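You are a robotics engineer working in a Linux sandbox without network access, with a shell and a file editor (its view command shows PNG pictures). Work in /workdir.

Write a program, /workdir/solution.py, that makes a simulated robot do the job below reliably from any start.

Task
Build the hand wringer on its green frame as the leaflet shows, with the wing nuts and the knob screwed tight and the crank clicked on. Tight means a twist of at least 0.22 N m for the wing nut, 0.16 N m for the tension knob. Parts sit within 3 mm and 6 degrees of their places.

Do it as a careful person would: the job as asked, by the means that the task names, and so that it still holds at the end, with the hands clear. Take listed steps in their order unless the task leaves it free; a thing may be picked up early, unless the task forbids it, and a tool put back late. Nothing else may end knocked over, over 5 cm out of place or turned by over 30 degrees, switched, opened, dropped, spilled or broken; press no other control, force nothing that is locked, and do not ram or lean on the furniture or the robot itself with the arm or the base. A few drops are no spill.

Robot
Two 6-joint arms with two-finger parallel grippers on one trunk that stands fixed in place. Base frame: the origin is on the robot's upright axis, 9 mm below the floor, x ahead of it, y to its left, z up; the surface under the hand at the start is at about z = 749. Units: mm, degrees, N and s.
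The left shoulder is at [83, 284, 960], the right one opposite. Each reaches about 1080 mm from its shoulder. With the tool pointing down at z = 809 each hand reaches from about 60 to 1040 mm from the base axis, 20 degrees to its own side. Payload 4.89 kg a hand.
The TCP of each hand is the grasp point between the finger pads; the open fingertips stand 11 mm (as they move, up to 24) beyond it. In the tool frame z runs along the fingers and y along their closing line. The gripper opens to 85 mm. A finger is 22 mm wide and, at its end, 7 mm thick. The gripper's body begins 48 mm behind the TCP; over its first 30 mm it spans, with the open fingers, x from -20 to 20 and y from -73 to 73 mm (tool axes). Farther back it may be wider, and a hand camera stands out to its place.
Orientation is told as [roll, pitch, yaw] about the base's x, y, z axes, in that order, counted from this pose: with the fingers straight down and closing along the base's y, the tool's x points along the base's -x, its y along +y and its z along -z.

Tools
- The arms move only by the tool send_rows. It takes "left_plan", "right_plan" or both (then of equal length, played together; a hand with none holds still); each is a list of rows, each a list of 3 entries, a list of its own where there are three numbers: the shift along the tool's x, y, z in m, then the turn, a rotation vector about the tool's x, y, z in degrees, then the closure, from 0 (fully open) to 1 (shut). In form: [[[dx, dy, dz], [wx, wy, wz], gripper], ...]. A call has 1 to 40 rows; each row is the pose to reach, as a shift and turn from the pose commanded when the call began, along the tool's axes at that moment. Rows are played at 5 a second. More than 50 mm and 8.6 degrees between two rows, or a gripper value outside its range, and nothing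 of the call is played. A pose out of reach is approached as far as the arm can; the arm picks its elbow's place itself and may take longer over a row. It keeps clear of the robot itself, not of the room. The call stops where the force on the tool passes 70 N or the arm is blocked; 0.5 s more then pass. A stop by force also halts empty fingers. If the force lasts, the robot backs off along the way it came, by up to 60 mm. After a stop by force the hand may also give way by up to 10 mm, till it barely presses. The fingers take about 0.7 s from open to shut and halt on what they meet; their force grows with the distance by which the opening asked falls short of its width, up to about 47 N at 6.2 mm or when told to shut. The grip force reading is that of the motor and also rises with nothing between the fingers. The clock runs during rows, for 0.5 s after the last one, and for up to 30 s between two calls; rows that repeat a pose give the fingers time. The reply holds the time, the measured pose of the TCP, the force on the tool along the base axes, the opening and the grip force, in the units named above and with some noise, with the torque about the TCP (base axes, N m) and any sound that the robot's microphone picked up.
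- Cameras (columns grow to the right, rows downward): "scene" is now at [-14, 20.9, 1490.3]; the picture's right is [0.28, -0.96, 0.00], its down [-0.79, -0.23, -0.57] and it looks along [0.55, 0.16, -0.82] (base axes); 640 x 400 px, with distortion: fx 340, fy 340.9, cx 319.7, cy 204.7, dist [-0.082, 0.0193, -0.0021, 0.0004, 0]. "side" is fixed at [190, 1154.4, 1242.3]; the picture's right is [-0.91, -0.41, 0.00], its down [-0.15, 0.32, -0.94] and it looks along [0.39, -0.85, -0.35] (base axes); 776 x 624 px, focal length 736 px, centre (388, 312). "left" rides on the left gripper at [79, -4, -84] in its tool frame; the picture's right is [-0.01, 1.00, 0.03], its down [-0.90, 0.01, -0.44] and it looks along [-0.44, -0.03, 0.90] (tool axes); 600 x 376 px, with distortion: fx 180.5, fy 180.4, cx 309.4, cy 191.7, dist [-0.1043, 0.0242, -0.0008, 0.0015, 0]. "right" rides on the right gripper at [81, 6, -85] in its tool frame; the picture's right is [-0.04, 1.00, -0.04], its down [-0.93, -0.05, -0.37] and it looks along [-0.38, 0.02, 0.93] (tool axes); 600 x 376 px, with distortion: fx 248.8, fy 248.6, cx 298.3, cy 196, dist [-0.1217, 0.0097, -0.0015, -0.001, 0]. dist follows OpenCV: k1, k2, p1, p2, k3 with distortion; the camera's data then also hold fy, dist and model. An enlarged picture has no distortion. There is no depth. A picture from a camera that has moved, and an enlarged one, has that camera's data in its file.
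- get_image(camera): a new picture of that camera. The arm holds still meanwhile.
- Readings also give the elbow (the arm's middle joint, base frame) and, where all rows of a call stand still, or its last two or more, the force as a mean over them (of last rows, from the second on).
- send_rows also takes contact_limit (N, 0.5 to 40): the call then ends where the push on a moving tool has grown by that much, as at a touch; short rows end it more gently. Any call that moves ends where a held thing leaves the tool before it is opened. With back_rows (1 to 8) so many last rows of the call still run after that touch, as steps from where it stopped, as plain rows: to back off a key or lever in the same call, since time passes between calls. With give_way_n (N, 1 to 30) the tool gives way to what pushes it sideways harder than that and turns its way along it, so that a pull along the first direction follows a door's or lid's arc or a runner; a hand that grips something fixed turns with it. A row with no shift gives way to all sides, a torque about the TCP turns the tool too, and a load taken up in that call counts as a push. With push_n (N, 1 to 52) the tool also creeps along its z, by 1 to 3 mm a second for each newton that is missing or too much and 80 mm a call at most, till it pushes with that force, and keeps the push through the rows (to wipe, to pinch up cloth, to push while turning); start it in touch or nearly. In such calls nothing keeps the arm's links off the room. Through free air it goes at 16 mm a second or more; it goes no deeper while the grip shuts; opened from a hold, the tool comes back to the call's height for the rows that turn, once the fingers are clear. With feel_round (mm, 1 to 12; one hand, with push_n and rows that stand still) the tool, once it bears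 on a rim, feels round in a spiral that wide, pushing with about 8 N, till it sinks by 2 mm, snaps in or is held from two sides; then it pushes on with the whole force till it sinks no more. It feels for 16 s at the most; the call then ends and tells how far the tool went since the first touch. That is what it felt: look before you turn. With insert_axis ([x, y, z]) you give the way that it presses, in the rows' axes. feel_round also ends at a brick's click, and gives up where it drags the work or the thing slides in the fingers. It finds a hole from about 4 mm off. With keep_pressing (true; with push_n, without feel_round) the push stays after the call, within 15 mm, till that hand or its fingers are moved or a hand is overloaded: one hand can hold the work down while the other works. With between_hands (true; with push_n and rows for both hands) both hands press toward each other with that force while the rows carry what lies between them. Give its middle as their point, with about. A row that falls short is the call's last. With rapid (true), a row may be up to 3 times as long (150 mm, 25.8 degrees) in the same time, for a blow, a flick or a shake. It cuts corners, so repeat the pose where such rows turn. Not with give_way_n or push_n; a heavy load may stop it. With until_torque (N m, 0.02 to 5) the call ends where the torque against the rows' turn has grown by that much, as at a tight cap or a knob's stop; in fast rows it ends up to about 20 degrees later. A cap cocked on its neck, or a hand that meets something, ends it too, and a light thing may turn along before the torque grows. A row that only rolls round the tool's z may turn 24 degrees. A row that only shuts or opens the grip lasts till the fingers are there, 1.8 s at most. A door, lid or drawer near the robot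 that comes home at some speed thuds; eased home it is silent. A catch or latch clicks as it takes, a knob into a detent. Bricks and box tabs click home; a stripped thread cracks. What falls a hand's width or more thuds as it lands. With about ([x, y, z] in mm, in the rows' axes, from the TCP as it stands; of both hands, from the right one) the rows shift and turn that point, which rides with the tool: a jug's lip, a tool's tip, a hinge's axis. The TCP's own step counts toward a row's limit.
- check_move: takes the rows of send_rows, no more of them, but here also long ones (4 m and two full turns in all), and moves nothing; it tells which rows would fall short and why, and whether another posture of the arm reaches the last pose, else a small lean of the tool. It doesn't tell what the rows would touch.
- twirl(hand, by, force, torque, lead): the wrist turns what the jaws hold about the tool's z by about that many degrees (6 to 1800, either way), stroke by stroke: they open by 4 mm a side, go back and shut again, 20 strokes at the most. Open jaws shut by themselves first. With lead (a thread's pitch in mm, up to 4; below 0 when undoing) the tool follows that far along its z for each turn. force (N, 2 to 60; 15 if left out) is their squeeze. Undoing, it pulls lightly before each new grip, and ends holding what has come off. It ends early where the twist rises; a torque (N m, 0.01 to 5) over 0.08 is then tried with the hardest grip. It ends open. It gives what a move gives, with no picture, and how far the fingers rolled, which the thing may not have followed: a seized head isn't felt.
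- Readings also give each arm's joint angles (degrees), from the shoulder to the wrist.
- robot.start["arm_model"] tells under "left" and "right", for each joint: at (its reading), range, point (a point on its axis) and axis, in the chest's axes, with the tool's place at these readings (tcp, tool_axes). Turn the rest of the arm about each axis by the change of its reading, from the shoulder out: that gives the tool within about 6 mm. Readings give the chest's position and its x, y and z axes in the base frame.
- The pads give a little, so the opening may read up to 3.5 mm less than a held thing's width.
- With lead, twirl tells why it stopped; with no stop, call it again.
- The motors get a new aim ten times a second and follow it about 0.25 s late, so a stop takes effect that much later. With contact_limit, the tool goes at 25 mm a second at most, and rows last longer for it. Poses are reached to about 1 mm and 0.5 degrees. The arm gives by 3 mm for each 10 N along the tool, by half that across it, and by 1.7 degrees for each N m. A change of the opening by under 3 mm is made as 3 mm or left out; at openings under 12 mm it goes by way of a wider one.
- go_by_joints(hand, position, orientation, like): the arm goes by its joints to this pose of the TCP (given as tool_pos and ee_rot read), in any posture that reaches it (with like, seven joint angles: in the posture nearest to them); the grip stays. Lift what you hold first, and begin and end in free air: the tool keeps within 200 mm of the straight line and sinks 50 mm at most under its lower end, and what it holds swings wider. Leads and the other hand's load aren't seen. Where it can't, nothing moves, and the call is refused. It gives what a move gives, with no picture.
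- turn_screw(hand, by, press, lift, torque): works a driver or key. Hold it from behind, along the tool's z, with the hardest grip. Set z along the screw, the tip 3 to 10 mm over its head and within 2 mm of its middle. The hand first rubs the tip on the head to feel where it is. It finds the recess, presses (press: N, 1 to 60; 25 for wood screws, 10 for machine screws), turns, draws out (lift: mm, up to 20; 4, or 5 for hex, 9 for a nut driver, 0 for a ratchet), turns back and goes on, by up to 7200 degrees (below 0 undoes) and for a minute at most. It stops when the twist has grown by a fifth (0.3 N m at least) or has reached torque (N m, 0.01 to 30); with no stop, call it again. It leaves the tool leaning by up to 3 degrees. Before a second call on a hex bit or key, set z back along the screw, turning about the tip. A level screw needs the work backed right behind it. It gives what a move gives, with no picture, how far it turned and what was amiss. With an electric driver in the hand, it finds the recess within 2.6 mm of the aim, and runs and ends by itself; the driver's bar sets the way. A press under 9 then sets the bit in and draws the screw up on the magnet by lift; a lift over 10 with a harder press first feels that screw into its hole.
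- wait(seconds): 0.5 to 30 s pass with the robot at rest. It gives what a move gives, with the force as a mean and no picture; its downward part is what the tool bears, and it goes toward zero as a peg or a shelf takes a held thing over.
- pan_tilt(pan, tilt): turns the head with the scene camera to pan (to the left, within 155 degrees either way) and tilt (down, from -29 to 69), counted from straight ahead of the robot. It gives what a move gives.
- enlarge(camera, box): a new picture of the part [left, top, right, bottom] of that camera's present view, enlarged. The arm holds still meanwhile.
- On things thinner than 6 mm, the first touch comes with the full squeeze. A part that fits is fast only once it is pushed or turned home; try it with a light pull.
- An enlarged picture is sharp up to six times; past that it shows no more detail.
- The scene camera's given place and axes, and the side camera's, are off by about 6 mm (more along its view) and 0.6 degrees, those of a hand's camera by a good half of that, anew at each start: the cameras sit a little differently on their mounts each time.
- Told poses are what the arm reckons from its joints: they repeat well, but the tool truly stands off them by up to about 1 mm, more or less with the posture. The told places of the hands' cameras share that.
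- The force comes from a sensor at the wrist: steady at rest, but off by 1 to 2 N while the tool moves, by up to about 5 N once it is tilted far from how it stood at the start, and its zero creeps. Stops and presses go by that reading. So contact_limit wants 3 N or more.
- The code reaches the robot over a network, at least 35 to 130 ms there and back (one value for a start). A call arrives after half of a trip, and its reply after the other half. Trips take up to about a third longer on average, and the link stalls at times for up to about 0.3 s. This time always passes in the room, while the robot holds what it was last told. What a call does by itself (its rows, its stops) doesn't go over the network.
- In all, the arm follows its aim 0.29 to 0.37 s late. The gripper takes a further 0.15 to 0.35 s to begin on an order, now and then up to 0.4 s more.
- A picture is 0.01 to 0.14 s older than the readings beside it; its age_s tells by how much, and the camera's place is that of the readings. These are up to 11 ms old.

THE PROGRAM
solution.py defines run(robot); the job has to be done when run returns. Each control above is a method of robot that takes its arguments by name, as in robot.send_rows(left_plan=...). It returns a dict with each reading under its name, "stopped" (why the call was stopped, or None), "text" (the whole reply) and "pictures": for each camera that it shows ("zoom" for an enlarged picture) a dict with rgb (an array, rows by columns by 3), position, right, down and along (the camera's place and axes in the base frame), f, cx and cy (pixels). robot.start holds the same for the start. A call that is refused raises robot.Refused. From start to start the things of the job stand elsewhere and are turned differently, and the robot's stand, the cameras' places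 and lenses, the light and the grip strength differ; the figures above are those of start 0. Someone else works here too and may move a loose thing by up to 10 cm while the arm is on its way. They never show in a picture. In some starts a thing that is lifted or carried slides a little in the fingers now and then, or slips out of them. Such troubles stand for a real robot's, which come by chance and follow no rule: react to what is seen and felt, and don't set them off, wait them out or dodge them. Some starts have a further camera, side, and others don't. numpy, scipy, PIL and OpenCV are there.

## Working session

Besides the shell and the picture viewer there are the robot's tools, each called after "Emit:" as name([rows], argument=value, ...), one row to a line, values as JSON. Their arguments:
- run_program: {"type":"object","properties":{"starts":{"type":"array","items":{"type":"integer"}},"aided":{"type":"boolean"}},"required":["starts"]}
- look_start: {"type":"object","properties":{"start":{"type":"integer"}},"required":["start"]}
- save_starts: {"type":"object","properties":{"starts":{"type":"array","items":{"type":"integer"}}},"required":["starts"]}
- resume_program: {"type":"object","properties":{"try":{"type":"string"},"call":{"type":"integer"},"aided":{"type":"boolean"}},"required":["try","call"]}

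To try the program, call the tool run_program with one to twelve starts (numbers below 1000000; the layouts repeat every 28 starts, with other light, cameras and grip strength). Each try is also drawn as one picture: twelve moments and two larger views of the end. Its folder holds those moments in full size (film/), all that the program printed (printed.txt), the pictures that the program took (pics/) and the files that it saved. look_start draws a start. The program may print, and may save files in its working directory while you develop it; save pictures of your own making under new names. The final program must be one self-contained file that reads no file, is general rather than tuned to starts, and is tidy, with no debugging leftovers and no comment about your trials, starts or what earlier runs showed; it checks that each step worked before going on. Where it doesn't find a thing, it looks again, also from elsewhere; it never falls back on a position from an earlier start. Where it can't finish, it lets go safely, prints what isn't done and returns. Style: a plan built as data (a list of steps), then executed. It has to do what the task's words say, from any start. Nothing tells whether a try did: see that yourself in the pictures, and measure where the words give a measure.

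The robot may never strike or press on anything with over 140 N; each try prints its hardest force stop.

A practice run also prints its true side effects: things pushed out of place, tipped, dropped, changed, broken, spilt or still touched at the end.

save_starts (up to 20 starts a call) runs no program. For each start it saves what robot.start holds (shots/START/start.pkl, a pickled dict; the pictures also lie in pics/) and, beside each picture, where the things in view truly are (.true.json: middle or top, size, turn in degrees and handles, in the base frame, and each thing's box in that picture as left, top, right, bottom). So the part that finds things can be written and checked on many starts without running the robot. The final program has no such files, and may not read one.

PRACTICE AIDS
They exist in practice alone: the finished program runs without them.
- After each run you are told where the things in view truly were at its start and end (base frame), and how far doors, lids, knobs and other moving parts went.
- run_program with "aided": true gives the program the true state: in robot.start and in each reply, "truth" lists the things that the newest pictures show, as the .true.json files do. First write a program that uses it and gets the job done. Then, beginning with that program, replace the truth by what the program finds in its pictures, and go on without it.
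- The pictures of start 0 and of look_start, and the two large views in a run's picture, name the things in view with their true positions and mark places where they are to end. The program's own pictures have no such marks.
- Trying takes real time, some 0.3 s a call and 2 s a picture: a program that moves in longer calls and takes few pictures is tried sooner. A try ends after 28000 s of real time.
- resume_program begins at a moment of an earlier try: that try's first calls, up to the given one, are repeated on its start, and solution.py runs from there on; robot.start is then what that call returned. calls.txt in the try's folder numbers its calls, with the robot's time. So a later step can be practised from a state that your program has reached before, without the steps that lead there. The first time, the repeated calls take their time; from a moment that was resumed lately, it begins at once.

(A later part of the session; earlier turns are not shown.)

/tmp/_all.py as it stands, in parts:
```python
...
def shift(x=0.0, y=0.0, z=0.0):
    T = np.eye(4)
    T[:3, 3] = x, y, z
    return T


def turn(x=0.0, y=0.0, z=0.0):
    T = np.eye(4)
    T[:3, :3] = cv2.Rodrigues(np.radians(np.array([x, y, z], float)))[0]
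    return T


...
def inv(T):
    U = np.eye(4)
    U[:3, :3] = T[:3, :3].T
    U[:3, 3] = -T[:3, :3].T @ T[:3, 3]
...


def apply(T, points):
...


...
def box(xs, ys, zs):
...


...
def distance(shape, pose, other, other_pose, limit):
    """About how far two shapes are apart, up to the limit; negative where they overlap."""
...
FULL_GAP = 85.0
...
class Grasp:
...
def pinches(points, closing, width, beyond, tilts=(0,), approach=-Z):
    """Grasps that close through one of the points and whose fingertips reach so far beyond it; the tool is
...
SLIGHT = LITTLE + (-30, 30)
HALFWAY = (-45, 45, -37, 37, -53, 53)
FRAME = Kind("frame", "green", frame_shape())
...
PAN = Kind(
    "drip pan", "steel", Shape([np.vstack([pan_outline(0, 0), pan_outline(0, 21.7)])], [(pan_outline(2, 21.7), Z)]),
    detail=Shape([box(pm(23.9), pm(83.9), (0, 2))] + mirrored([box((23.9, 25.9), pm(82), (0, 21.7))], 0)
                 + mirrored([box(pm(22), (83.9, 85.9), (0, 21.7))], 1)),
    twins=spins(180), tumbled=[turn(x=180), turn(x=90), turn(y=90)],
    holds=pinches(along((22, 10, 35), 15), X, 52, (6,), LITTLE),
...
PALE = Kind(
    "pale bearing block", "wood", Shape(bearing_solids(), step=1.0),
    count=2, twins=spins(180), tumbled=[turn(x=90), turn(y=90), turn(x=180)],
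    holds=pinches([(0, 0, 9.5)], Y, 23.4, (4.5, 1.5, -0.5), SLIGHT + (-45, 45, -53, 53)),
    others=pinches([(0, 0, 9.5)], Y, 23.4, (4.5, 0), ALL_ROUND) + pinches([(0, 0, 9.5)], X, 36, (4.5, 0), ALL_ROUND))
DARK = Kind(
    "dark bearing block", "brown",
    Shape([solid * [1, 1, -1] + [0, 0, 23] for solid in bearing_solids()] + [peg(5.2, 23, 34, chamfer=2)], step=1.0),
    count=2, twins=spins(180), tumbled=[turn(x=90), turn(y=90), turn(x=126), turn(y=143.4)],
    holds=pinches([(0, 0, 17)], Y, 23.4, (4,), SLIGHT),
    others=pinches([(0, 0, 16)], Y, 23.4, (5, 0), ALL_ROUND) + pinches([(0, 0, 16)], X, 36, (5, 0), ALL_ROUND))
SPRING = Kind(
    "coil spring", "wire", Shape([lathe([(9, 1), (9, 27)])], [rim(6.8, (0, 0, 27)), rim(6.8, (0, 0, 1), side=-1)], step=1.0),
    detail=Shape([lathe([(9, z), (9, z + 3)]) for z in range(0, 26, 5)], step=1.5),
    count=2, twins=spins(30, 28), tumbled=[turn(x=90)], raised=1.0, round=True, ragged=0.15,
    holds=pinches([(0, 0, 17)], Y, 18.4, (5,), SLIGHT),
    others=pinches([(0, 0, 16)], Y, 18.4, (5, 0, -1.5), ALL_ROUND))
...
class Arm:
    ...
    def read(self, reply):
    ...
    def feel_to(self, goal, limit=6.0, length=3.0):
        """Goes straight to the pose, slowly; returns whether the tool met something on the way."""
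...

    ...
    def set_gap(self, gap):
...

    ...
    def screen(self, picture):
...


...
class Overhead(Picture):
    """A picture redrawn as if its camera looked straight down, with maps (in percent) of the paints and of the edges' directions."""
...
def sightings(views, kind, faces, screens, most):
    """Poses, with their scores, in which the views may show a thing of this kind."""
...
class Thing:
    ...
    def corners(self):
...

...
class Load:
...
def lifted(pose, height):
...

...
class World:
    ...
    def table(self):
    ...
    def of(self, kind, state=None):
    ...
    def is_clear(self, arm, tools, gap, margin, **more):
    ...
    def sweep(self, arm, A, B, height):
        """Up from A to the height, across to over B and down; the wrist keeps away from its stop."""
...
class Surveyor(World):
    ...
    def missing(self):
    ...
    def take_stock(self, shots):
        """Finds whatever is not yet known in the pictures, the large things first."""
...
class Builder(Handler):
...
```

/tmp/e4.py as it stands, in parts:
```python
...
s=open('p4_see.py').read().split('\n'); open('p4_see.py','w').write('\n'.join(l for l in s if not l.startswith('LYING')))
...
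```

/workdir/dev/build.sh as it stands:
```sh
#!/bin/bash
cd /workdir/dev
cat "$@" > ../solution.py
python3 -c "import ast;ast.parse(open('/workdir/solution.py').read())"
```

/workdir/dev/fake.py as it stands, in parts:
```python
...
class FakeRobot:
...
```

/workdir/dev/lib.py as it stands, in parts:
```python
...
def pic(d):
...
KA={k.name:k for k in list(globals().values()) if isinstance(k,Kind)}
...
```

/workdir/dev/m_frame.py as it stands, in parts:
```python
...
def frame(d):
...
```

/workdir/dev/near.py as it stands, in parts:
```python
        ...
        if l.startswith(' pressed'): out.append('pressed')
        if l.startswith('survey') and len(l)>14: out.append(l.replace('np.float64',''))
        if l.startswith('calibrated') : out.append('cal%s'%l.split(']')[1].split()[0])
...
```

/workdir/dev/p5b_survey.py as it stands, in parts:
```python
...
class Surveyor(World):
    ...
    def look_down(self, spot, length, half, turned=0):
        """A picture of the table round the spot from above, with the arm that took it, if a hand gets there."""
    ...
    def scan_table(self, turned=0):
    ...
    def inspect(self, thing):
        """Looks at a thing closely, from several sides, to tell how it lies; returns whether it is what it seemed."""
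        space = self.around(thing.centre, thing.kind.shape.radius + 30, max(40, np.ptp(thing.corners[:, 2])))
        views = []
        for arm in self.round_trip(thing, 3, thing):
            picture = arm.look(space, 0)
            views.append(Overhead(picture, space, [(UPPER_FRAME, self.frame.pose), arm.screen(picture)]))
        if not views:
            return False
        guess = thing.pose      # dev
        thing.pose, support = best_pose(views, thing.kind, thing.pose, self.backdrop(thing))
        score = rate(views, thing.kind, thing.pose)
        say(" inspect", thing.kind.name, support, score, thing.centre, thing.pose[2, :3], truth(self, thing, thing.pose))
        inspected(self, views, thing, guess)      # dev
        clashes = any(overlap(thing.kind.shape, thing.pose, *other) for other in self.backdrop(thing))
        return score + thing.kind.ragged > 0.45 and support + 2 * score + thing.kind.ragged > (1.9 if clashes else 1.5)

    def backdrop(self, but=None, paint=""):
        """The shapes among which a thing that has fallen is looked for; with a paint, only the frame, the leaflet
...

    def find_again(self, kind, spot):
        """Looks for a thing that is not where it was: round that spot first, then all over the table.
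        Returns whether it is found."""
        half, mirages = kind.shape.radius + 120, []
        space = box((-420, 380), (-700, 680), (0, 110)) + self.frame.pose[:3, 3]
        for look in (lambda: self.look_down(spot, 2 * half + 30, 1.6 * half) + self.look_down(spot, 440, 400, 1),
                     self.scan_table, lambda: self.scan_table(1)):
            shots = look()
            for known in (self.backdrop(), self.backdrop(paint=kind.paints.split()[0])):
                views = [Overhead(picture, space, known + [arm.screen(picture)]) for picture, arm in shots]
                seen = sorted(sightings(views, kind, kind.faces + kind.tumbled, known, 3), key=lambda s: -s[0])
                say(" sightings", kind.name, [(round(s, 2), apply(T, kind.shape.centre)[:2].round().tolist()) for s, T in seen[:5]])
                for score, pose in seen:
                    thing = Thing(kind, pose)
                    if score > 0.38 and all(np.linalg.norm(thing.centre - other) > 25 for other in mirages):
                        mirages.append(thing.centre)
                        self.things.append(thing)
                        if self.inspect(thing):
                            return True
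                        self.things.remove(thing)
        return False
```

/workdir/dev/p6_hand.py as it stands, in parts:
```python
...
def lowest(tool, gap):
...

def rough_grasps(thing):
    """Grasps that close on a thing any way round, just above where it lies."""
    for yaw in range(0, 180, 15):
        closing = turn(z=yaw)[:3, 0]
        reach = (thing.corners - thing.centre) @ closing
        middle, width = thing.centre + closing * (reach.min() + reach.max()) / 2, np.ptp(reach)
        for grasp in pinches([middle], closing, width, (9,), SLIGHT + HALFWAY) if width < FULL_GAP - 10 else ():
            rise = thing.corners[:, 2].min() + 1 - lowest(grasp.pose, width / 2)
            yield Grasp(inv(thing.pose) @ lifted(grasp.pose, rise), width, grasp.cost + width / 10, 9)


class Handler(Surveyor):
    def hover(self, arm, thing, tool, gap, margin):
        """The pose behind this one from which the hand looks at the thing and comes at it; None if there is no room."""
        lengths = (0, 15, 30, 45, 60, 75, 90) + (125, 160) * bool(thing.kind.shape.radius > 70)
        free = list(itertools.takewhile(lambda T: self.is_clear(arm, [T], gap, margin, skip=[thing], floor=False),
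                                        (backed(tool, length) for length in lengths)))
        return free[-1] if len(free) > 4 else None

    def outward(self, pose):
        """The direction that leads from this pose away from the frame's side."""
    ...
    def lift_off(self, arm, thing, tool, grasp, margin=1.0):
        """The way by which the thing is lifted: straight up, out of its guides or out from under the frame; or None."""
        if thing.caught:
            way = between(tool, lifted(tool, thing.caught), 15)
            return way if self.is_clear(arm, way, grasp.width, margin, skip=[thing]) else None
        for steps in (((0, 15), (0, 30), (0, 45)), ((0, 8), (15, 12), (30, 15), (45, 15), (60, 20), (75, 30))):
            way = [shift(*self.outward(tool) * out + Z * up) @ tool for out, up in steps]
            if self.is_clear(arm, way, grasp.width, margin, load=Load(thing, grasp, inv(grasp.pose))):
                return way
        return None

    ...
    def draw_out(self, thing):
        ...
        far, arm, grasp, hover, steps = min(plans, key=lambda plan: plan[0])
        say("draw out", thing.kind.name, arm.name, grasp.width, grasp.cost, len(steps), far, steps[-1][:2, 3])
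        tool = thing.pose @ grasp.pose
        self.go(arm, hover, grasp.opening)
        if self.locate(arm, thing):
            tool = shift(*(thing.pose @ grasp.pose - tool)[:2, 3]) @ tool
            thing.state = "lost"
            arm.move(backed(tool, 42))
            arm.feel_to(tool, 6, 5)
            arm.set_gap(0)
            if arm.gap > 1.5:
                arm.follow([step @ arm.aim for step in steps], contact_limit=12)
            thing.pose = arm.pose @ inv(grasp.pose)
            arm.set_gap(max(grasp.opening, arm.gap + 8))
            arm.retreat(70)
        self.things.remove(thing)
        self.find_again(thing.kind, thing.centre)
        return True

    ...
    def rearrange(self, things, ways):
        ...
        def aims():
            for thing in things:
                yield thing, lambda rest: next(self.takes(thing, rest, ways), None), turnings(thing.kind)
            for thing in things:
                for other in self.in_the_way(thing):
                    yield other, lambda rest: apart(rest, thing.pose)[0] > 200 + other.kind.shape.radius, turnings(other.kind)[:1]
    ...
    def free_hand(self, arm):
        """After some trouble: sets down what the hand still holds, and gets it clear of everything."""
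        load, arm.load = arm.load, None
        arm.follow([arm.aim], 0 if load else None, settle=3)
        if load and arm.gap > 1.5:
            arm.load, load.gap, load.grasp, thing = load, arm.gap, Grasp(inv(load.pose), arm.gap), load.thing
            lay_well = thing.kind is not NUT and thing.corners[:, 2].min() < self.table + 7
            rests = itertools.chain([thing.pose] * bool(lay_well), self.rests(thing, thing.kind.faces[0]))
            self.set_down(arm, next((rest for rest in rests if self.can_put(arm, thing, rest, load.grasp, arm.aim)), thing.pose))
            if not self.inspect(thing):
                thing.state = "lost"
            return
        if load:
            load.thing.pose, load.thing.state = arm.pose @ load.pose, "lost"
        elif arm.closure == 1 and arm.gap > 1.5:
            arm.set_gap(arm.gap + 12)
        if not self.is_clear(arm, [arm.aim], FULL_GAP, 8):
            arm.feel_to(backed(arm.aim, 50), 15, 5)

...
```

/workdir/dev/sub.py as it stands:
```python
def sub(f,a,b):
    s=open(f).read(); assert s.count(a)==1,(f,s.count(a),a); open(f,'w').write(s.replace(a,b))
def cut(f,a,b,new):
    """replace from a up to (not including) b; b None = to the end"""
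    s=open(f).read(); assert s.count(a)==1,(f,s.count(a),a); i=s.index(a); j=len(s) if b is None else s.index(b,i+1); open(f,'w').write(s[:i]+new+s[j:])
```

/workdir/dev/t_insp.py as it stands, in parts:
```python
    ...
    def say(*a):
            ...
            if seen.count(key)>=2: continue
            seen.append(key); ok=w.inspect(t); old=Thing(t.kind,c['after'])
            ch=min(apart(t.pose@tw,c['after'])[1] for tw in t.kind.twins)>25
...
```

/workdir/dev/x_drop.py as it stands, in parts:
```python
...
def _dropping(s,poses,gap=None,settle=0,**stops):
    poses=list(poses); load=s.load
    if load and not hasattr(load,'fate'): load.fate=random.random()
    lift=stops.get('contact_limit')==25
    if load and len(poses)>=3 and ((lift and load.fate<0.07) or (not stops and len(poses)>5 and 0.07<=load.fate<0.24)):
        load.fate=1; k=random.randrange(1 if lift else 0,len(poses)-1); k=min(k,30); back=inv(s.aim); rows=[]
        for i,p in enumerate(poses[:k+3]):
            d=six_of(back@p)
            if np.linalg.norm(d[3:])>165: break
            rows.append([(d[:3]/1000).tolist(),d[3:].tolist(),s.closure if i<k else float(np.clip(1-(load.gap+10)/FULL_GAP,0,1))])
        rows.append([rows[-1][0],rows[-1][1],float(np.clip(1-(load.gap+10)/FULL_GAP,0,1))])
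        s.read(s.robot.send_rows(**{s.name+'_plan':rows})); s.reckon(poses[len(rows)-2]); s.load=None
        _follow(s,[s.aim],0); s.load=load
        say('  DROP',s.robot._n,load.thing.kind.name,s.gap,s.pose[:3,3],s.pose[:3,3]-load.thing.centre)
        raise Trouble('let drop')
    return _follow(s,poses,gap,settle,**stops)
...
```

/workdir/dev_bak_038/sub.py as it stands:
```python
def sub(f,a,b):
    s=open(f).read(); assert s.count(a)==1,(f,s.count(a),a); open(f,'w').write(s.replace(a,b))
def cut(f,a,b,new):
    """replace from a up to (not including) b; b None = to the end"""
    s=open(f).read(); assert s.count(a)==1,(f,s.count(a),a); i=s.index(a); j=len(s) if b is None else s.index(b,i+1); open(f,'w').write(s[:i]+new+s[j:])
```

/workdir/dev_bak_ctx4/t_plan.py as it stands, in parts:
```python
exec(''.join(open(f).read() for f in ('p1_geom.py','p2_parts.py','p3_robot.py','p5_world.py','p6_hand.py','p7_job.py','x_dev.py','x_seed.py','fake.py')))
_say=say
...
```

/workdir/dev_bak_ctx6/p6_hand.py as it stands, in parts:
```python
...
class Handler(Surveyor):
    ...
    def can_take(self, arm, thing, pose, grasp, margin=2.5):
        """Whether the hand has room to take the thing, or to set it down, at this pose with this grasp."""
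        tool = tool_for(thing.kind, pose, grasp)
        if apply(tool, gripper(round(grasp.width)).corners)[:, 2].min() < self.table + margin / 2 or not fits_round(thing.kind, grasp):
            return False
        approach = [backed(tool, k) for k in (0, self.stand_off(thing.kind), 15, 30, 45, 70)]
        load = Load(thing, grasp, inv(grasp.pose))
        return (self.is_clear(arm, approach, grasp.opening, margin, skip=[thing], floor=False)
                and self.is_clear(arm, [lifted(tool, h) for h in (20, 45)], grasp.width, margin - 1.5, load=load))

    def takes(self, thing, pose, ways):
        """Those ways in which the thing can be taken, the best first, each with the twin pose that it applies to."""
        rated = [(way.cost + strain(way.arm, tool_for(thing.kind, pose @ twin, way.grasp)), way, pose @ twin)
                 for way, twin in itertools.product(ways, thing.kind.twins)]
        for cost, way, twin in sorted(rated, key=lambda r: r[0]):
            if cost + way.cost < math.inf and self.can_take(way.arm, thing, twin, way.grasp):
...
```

```bash
cd /workdir/dev; PYTHONPATH=. python3 - <<'E'
from sub import *
cut('p6_hand.py','def rough_grasps(thing):','class Handler','''def breadths(thing):
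    """How broad the lying thing is, degree by degree round it."""
    return np.ptp([thing.corners @ turn(z=yaw)[:3, 0] for yaw in range(180)], axis=1)


def rough_grasps(thing):
    """Grasps that close on a thing any way round, just above where it lies."""
    for yaw in np.argmin(breadths(thing)) + np.arange(0, 180, 15):
        closing = turn(z=yaw)[:3, 0]
        reach = (thing.corners - thing.centre) @ closing
        middle, width = thing.centre + closing * (reach.min() + reach.max()) / 2, np.ptp(reach)
        for grasp in pinches([middle], closing, width, (9,), SLIGHT + HALFWAY) if width < FULL_GAP - 10 else ():
            rise = thing.corners[:, 2].min() + 1 - lowest(grasp.pose, width / 2)
            yield Grasp(inv(thing.pose) @ lifted(grasp.pose, rise), width, grasp.cost + width / 10, 9)


''')
sub('p6_hand.py','''            arm.feel_to(tool, 6, 5)
            arm.set_gap(0)
''','''            arm.feel_to(tool, 6, 5)
            arm.set_gap(breadths(thing).min() - 2.5 if thing.kind in (PALE, DARK) else 0)      # a finger can wedge between horns
''')
sub('p6_hand.py','''        for steps in (((0, 15), (0, 30), (0, 45)), ((0, 8), (15, 12), (30, 15), (45, 15), (60, 20), (75, 30))):
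            way = [shift(*self.outward(tool) * out + Z * up) @ tool for out, up in steps]
            if self.is_clear(arm, way, grasp.width, margin, load=Load(thing, grasp, inv(grasp.pose))):
                return way
''','''        load = Load(thing, grasp, inv(grasp.pose))
        touching = [other for other in self.things if other is not self.frame and other is not thing
                    and distance(thing.kind.shape, tool @ load.pose, other.kind.shape, other.pose, 3) < 3]
        for steps in (((0, 15), (0, 30), (0, 45)), ((0, 8), (15, 12), (30, 15), (45, 15), (60, 20), (75, 30))):
            way = [shift(*self.outward(tool) * out + Z * up) @ tool for out, up in steps]
            if self.is_clear(arm, way, grasp.width, margin, load=load, skip=touching) \\
                    and (not touching or self.is_clear(arm, way, grasp.width, margin, skip=[thing])):
                return way
''')
sub('p6_hand.py','''            for thing in things:
                thing.state = "lost"
''','''            for thing, other in itertools.product(things, self.things):      # they or their neighbours may lie otherwise
                if other.state == "loose" and distance(thing.kind.shape, thing.pose, other.kind.shape, other.pose, 5) < 5:
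                    other.state = "lost"
''')
E
python3 t_after.py ../runs/040_start261 grey;  python3 t_after.py ../runs/040_start254 coil 262
for s in 246 250 252 255; do echo "== $s"; grep -h "DROP\|SLIP\|^Fitting\|^draw\|^relay\|in guides" ../runs/040_start$s/log.txt | grep -v "let drop" | sed 's/Fitting the //; s/  */ /g' | awk '/^relay/{printf "R "; next} /DROP/{printf "\nDROP %s %s | ",$2,$3; next} {printf "%s | ", substr($0,1,75)}'; echo; done
```

```text
grey:l1 1
(Rr) coil:l0 2
== 246

DROP 95 grey | 
DROP 249 top | 
DROP 272 top | 
DROP 315 wing |  in guides 0.2 [ -5.76 3.15 1.84 43.74 -10.81 72.55] TRUE[ -75.2 -0.4 -213. | draw out wing nut left 22.51 2.25 8 9.68 [-80. -60.] | R R 
== 250

DROP 130 dark | 
DROP 152 dark | R dark bearing block: the right arm fell short. | R R R 
DROP 226 dark | R 
DROP 248 dark | R R 
DROP 346 pressure |  in guides 0.37 [-1.02 -0.03 3.36 0.1 4.54 -0.08] TRUE[ -98.7 36.4 -175.3] | R 
DROP 407 gear | R  SLIP 472 stopped in row 3 (left hand): the held thing left the tool; 0.0 2 | top bridge: the top bridge slipped from the fingers. | R R  SLIP 617 stopped in row 3 (right hand): the held thing left the tool; 25.9 | wing nut: the wing nut slipped from the fingers. | R 
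DROP 762 tension |  SLIP 876 stopped in row 2 (right hand): the held thing left the tool; 0.0  | crank: the crank slipped from the fingers. |  SLIP 903 stopped in row 6 (right hand): the held thing left the tool; 0.0  | crank: the crank slipped from the fingers. |  in guides 0.15 [ -13.79 1.13 -7.06 13.67 -129.67 14.66]  | 
== 252

DROP 78 pale |  in guides 0.35 [ 0.58 9.55 84.24 17.41 -6.21 1.9 ] TRUE[ -65.9 -31.3 -140. | 
DROP 108 pale |  in guides 0.19 [-0.36 0.2 87.79 -0.06 0.21 -2.46] TRUE[ 23.5 207.6 -86.7] | R 
DROP 204 dark |  in guides 0.26 [-3.34 3.99 -0.7 11.41 2.43 16.26] TRUE[-185.2 -125.9 -130. | R 
DROP 253 dark | R 
DROP 292 dark | R R 
DROP 392 pressure | pressure bar: there is no room to take the pressure bar. | pressure bar: there is no room to take the pressure bar. | pressure bar: there is no room to take the pressure bar. | pressure bar: there is no room to take the pressure bar. | pressure bar: there is no room to take the pressure bar. | pressure bar: there is no room to take the pressure bar. | pressure bar: there is no room to take the pressure bar. | pressure bar: there is no room to take the pressure bar. | pressure bar: there is no room to take the pressure bar. | R 
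DROP 646 wing |  in guides 0.13 [ -0.77 0.17 5.16 2.65 -0.04 145.47] TRUE[ -79.5 -135.7 -21 | 
DROP 676 wing |  in guides 0.23 [ -1.59 -1.48 -4.67 -21.69 30.68 116.68] TRUE[-157.2 -442.1 | wing nut: the fingers did not close on the wing nut. | R 
DROP 814 wing | wing nut: no wing nut is in sight. | wing nut: no wing nut is in sight. | 
DROP 1105 tension | tension knob: no tension knob is in sight. | tension knob: no tension knob is in sight. | 
DROP 1237 feed | 
DROP 1304 crank | 
== 255
R 
DROP 490 tension | 
DROP 514 tension | 
```

```bash
cd /workdir/dev; grep -h " inspect pressure" ../runs/040_start252/log.txt | cut -c1-120; F=$(ls ../runs/040_start252/d*inspect_pressure*.jpg); python3 mont.py /tmp/m1.png 1 1 $(echo "$F" | head -1) $(echo "$F" | tail -2)
```

```text
 inspect pressure bar 0.56 0.56 [683.44 242.66 750.36] [ 0.47 -0.    0.88] TRUE[131.6  91.3  13.6]
 inspect pressure bar 0.54 0.5 [684.75 241.76 751.5 ] [0.52 0.   0.86] TRUE[130.3  92.2  12.5]
 inspect pressure bar 0.54 0.5 [684.12 239.97 751.4 ] [ 0.52 -0.    0.86] TRUE[130.9  94.   12.6]
 inspect pressure bar 0.57 0.51 [681.33 209.65 752.52] [0.51 0.   0.86] TRUE[133.7 124.4  11.5]
 inspect pressure bar 0.65 0.54 [688.47 251.13 759.24] [-0.8 -0.  -0.6] TRUE[126.5  82.9   4.8]
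 inspect pressure bar 0.55 0.51 [680.55 204.68 752.69] [0.52 0.01 0.86] TRUE[134.5 129.3  11.3]
 inspect pressure bar 0.56 0.56 [683.72 245.45 750.76] [0.47 0.   0.88] TRUE[131.3  88.5  13.2]
 inspect pressure bar 0.55 0.5 [681.21 210.52 752.28] [0.51 0.01 0.86] TRUE[133.8 123.5  11.7]
 inspect pressure bar 0.56 0.58 [681.07 222.7  750.94] [0.4  0.   0.92] TRUE[133.9 111.3  13.1]
 inspect pressure bar 0.46 0.37 [673.13 233.04 777.37] [-1.   -0.    0.02] TRUE[141.9 101.  -13.4]
 inspect pressure bar 0.77 0.66 [813.56 333.72 763.17] [-1.  0.  0.] TRUE[1.4 0.3 0.8]
 inspect pressure bar 0.91 0.76 [749.98 448.93 754.81] [-0. -0.  1.] TRUE[1.  1.1 0.2]
```

View /tmp/m1.png

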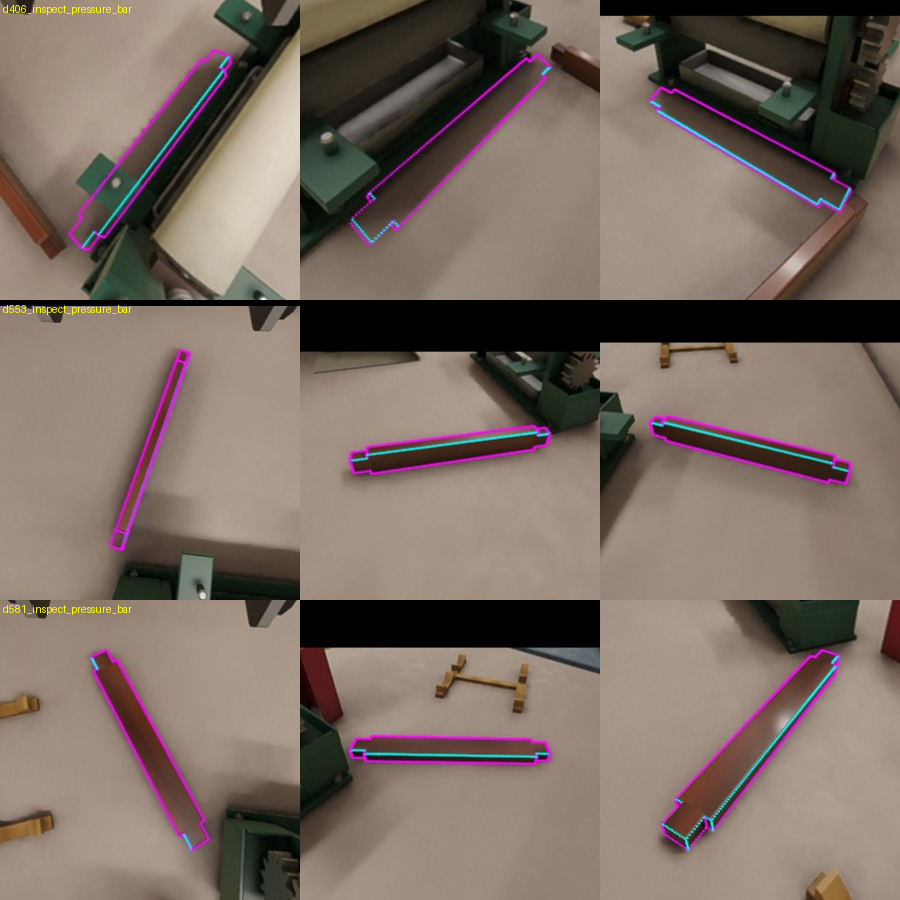

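```bash
cd /workdir/dev; PYTHONPATH=. python3 - <<'E'
from sub import *
f='p5b_survey.py'
sub(f,'''to tell how it lies; returns whether it is what it seemed."""''','''to tell how it lies; returns how surely (above 0) it is what it seemed."""''')
sub(f,'''        if not views:
            return False
        guess''','''        if not views:
            return 0
        guess''')
sub(f,'''        return score + thing.kind.ragged > 0.45 and support + 2 * score + thing.kind.ragged > (1.9 if clashes else 1.5)''',
'''        return (score + thing.kind.ragged > 0.45) * (support + 2 * score + thing.kind.ragged - (1.9 if clashes else 1.5))''')
cut(f,'''    def find_again(self''',None,'''    def candidates(self, kind, spot):
        """Yields what may be a thing of this kind: round the spot first, then all over the table."""
        half, places = kind.shape.radius + 120, []
        space = box((-420, 380), (-700, 680), (0, 110)) + self.frame.pose[:3, 3]
        for look in (lambda: self.look_down(spot, 2 * half + 30, 1.6 * half) + self.look_down(spot, 440, 400, 1),
                     self.scan_table, lambda: self.scan_table(1)):
            shots = look()
            for known in (self.backdrop(), self.backdrop(paint=kind.paints.split()[0])):
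                views = [Overhead(picture, space, known + [arm.screen(picture)]) for picture, arm in shots]
                seen = sorted(sightings(views, kind, kind.faces + kind.tumbled, known, 3), key=lambda s: -s[0])
                say(" sightings", kind.name, [(round(s, 2), apply(T, kind.shape.centre)[:2].round().tolist()) for s, T in seen[:5]])
                for score, pose in seen:
                    thing = Thing(kind, pose)
                    if score > 0.38 and all(np.linalg.norm(thing.centre - other) > 25 for other in places):
                        places.append(thing.centre)
                        yield thing

    def find_again(self, kind, spot):
        """Looks for a thing that is not where it was, till it is sure or has looked everywhere. Returns whether it is found."""
        found, best = [], 0
        for thing in self.candidates(kind, spot):
            self.things.append(thing)
            try:
                sureness = self.inspect(thing)
            finally:
                self.things.remove(thing)
            if sureness > best:
                found, best = [thing], sureness
            if best > 0.3:
                break
        self.things += found
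        return bool(found)
''')
sub('p6_hand.py','if not self.inspect(thing):','if self.inspect(thing) <= 0:')
E
sed -i 's/ok=w.inspect(t);/ok=w.inspect(t)>0;/' t_insp.py; cat t_smoke.py | head -30; timeout 280 python3 t_smoke.py ../runs/031_start204 2>&1 | tail -2
```

```text
# offline smoke test of the survey code on a saved sweep
import sys; R=sys.argv[1]; sys.argv=['x']
exec(open('lib.py').read()); exec(open('fake.py').read())
d=pickle.load(open(R+'/sweep.pkl','rb')); w=Builder(FakeRobot(0))
w.things=[Thing(KA[n],p,s) for n,p,s in d['things'] if n in ('frame','leaflet')]; w.frame=w.of(FRAME)[0]; before=w.of(LEAFLET)[0].pose
shots=[(pic(p),w.arms[0]) for p in d['pics'] if p['cam']!='scene']
w.place_leaflet(shots); print(apart(before,w.of(LEAFLET)[0].pose)); w.take_stock(shots); print([k.name for k in w.missing()])
t=w.of(NUT)[0]; w.things.remove(t); w.look_down=lambda *a: shots[-6:] if len(a)==3 else []
near=sorted(shots,key=lambda s:np.linalg.norm(s[0].project(t.centre)-[300,188]))
def trip(*a):
    for p,arm in near[:3]: arm.look=lambda *a: p; yield arm
w.round_trip=trip; inspected=lambda *a: None
print(w.find_again(NUT,t.centre),t.centre)
 inspect wing nut 0.86 0.65 [445.83 345.76 757.2 ] [-0.19  0.98  0.  ] 
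True [444.93 345.77 757.58]
```

```bash
cd /workdir/dev; cat > t_stock.py <<'E'
import sys; RS=sys.argv[1:]; sys.argv=['x']
exec(open('lib.py').read()); exec(open('fake.py').read())
for R in RS:
    d=pickle.load(open(R+'/sweep.pkl','rb')); w=Builder(FakeRobot(0))
    w.things=[Thing(KA[n],p,s) for n,p,s in d['things'] if n in ('frame','leaflet')]; w.frame=w.of(FRAME)[0]
    w.take_stock([(pic(p),w.arms[0]) for p in d['pics'] if p['cam']!='scene'])
    off=[(t.kind.name,round(e)) for t in w.things for e in [min(np.linalg.norm(t.centre-apply(p,t.kind.shape.centre)) for n,p,s in d['things'] if n==t.kind.name)] if e>3]
    say(R[-3:],[k.name for k in w.missing()],off,[round(float(t.score),2) for t in w.of(PAN)+w.of(SPRING)],[round(float(t.score),2) for t in w.of(DARK)])
E
python3 t_stock.py ../runs/039* & python3 t_stock.py ../runs/040*; wait
PYTHONPATH=. python3 - <<'E'
from sub import *
sub('x_drop.py','''(not stops and len(poses)>5 and 0.07<=load.fate<0.24)):''','''(not stops and len(poses)>5 and 0.07<=load.fate<0.17) or (stops.get('contact_limit') in (4.5,10,6) and 0.17<=load.fate<0.27)):''')
sub('x_drop.py','''k=min(k,30);''','''k=min(k,30 if lift or not stops else 1);''')
E
./build.sh $(cat PARTS) x_dev.py x_drop.py
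```

```text
237 [] [] [0.67, 0.61, 0.54] [0.64, 0.44]
238 [] [] [0.68, 0.57, 0.55] [0.64, 0.62]
239 [] [] [0.75, 0.65, 0.58] [0.62, 0.62]
240 [] [] [0.74, 0.6, 0.6] [0.52, 0.43]
241 [] [] [0.7, 0.68, 0.56] [0.66, 0.61]
242 [] [] [0.78, 0.6, 0.58] [0.68, 0.63]
243 [] [] [0.72, 0.55, 0.51] [0.66, 0.53]
244 [] [] [0.74, 0.56, 0.55] [0.64, 0.54]
246 [] [] [0.75, 0.59, 0.57] [0.6, 0.57]
250 [] [] [0.66, 0.61, 0.59] [0.64, 0.61]
251 ['coil spring'] [] [0.66, 0.5] [0.62, 0.58]
252 [] [] [0.62, 0.54, 0.53] [0.61, 0.59]
253 [] [] [0.69, 0.61, 0.56] [0.61, 0.56]
254 [] [] [0.59, 0.68, 0.54] [0.65, 0.56]
255 ['dark bearing block', 'pale bearing block'] [] [0.74, 0.64, 0.59] [0.57]
261 [] [] [0.73, 0.61, 0.59] [0.63, 0.6]
```

```bash
cd /workdir/dev; grep -h "^survey" ../runs/040_start25[15]/log.txt; grep -B1 -A3 "sightings" ../runs/040_start255/log.txt | grep -v "best pose" | sed 's/np.float64//g' | cut -c1-160 | head -14
```

```text
survey [('white roller', np.float64(0.44)), ('coil spring', np.float64(0.49)), ('coil spring', np.float64(0.5))] []
survey [('pale bearing block', np.float64(0.48)), ('dark bearing block', np.float64(0.44))] []
 locate wing nut left 0.23 [  1.84   6.74  -5.    -0.   -12.54 -17.25]
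 sightings wing nut [((0.58), [386.0, 57.0]), ((0.58), [386.0, 57.0]), ((0.27), [578.0, 31.0]), ((0.24), [621.0, -356.0]), ((0.19), [522.0, -17.0])]
 inspect wing nut 0.91 0.66 [386.06  56.74 747.24] [0. 0. 1.] TRUE[-0.1  0.3  0.8]
 locate wing nut left 0.98 [-0.56  0.    0.07  0.01  0.   -0.19]
--
Fitting the tension knob: let drop.
 sightings tension knob [((0.63), [634.0, -350.0]), ((0.61), [635.0, -350.0]), ((0.34), [863.0, -444.0]), ((0.32), [876.0, -489.0]), ((0.18), [590.0, 46.0])]
 inspect tension knob 0.73 0.65 [ 634.7  -349.58  751.01] [-0.25  0.92  0.31] 
 locate tension knob right 0.85 [ 0.32 -1.15 -0.56  0.13 -0.44 -0.5 ]
--
Fitting the tension knob: let drop.
 sightings tension knob [((0.63), [634.0, -348.0]), ((0.63), [634.0, -348.0]), ((0.33), [806.0, -438.0]), ((0.32), [812.0, -458.0]), ((0.14), [599.0, 35.0])]
 inspect tension knob 0.82 0.65 [ 633.7  -347.27  750.97] [-0.19  0.93  0.31] 
 locate tension knob right 0.87 [ 0.51 -1.27 -0.43  0.11 -0.53 -1.11]
```

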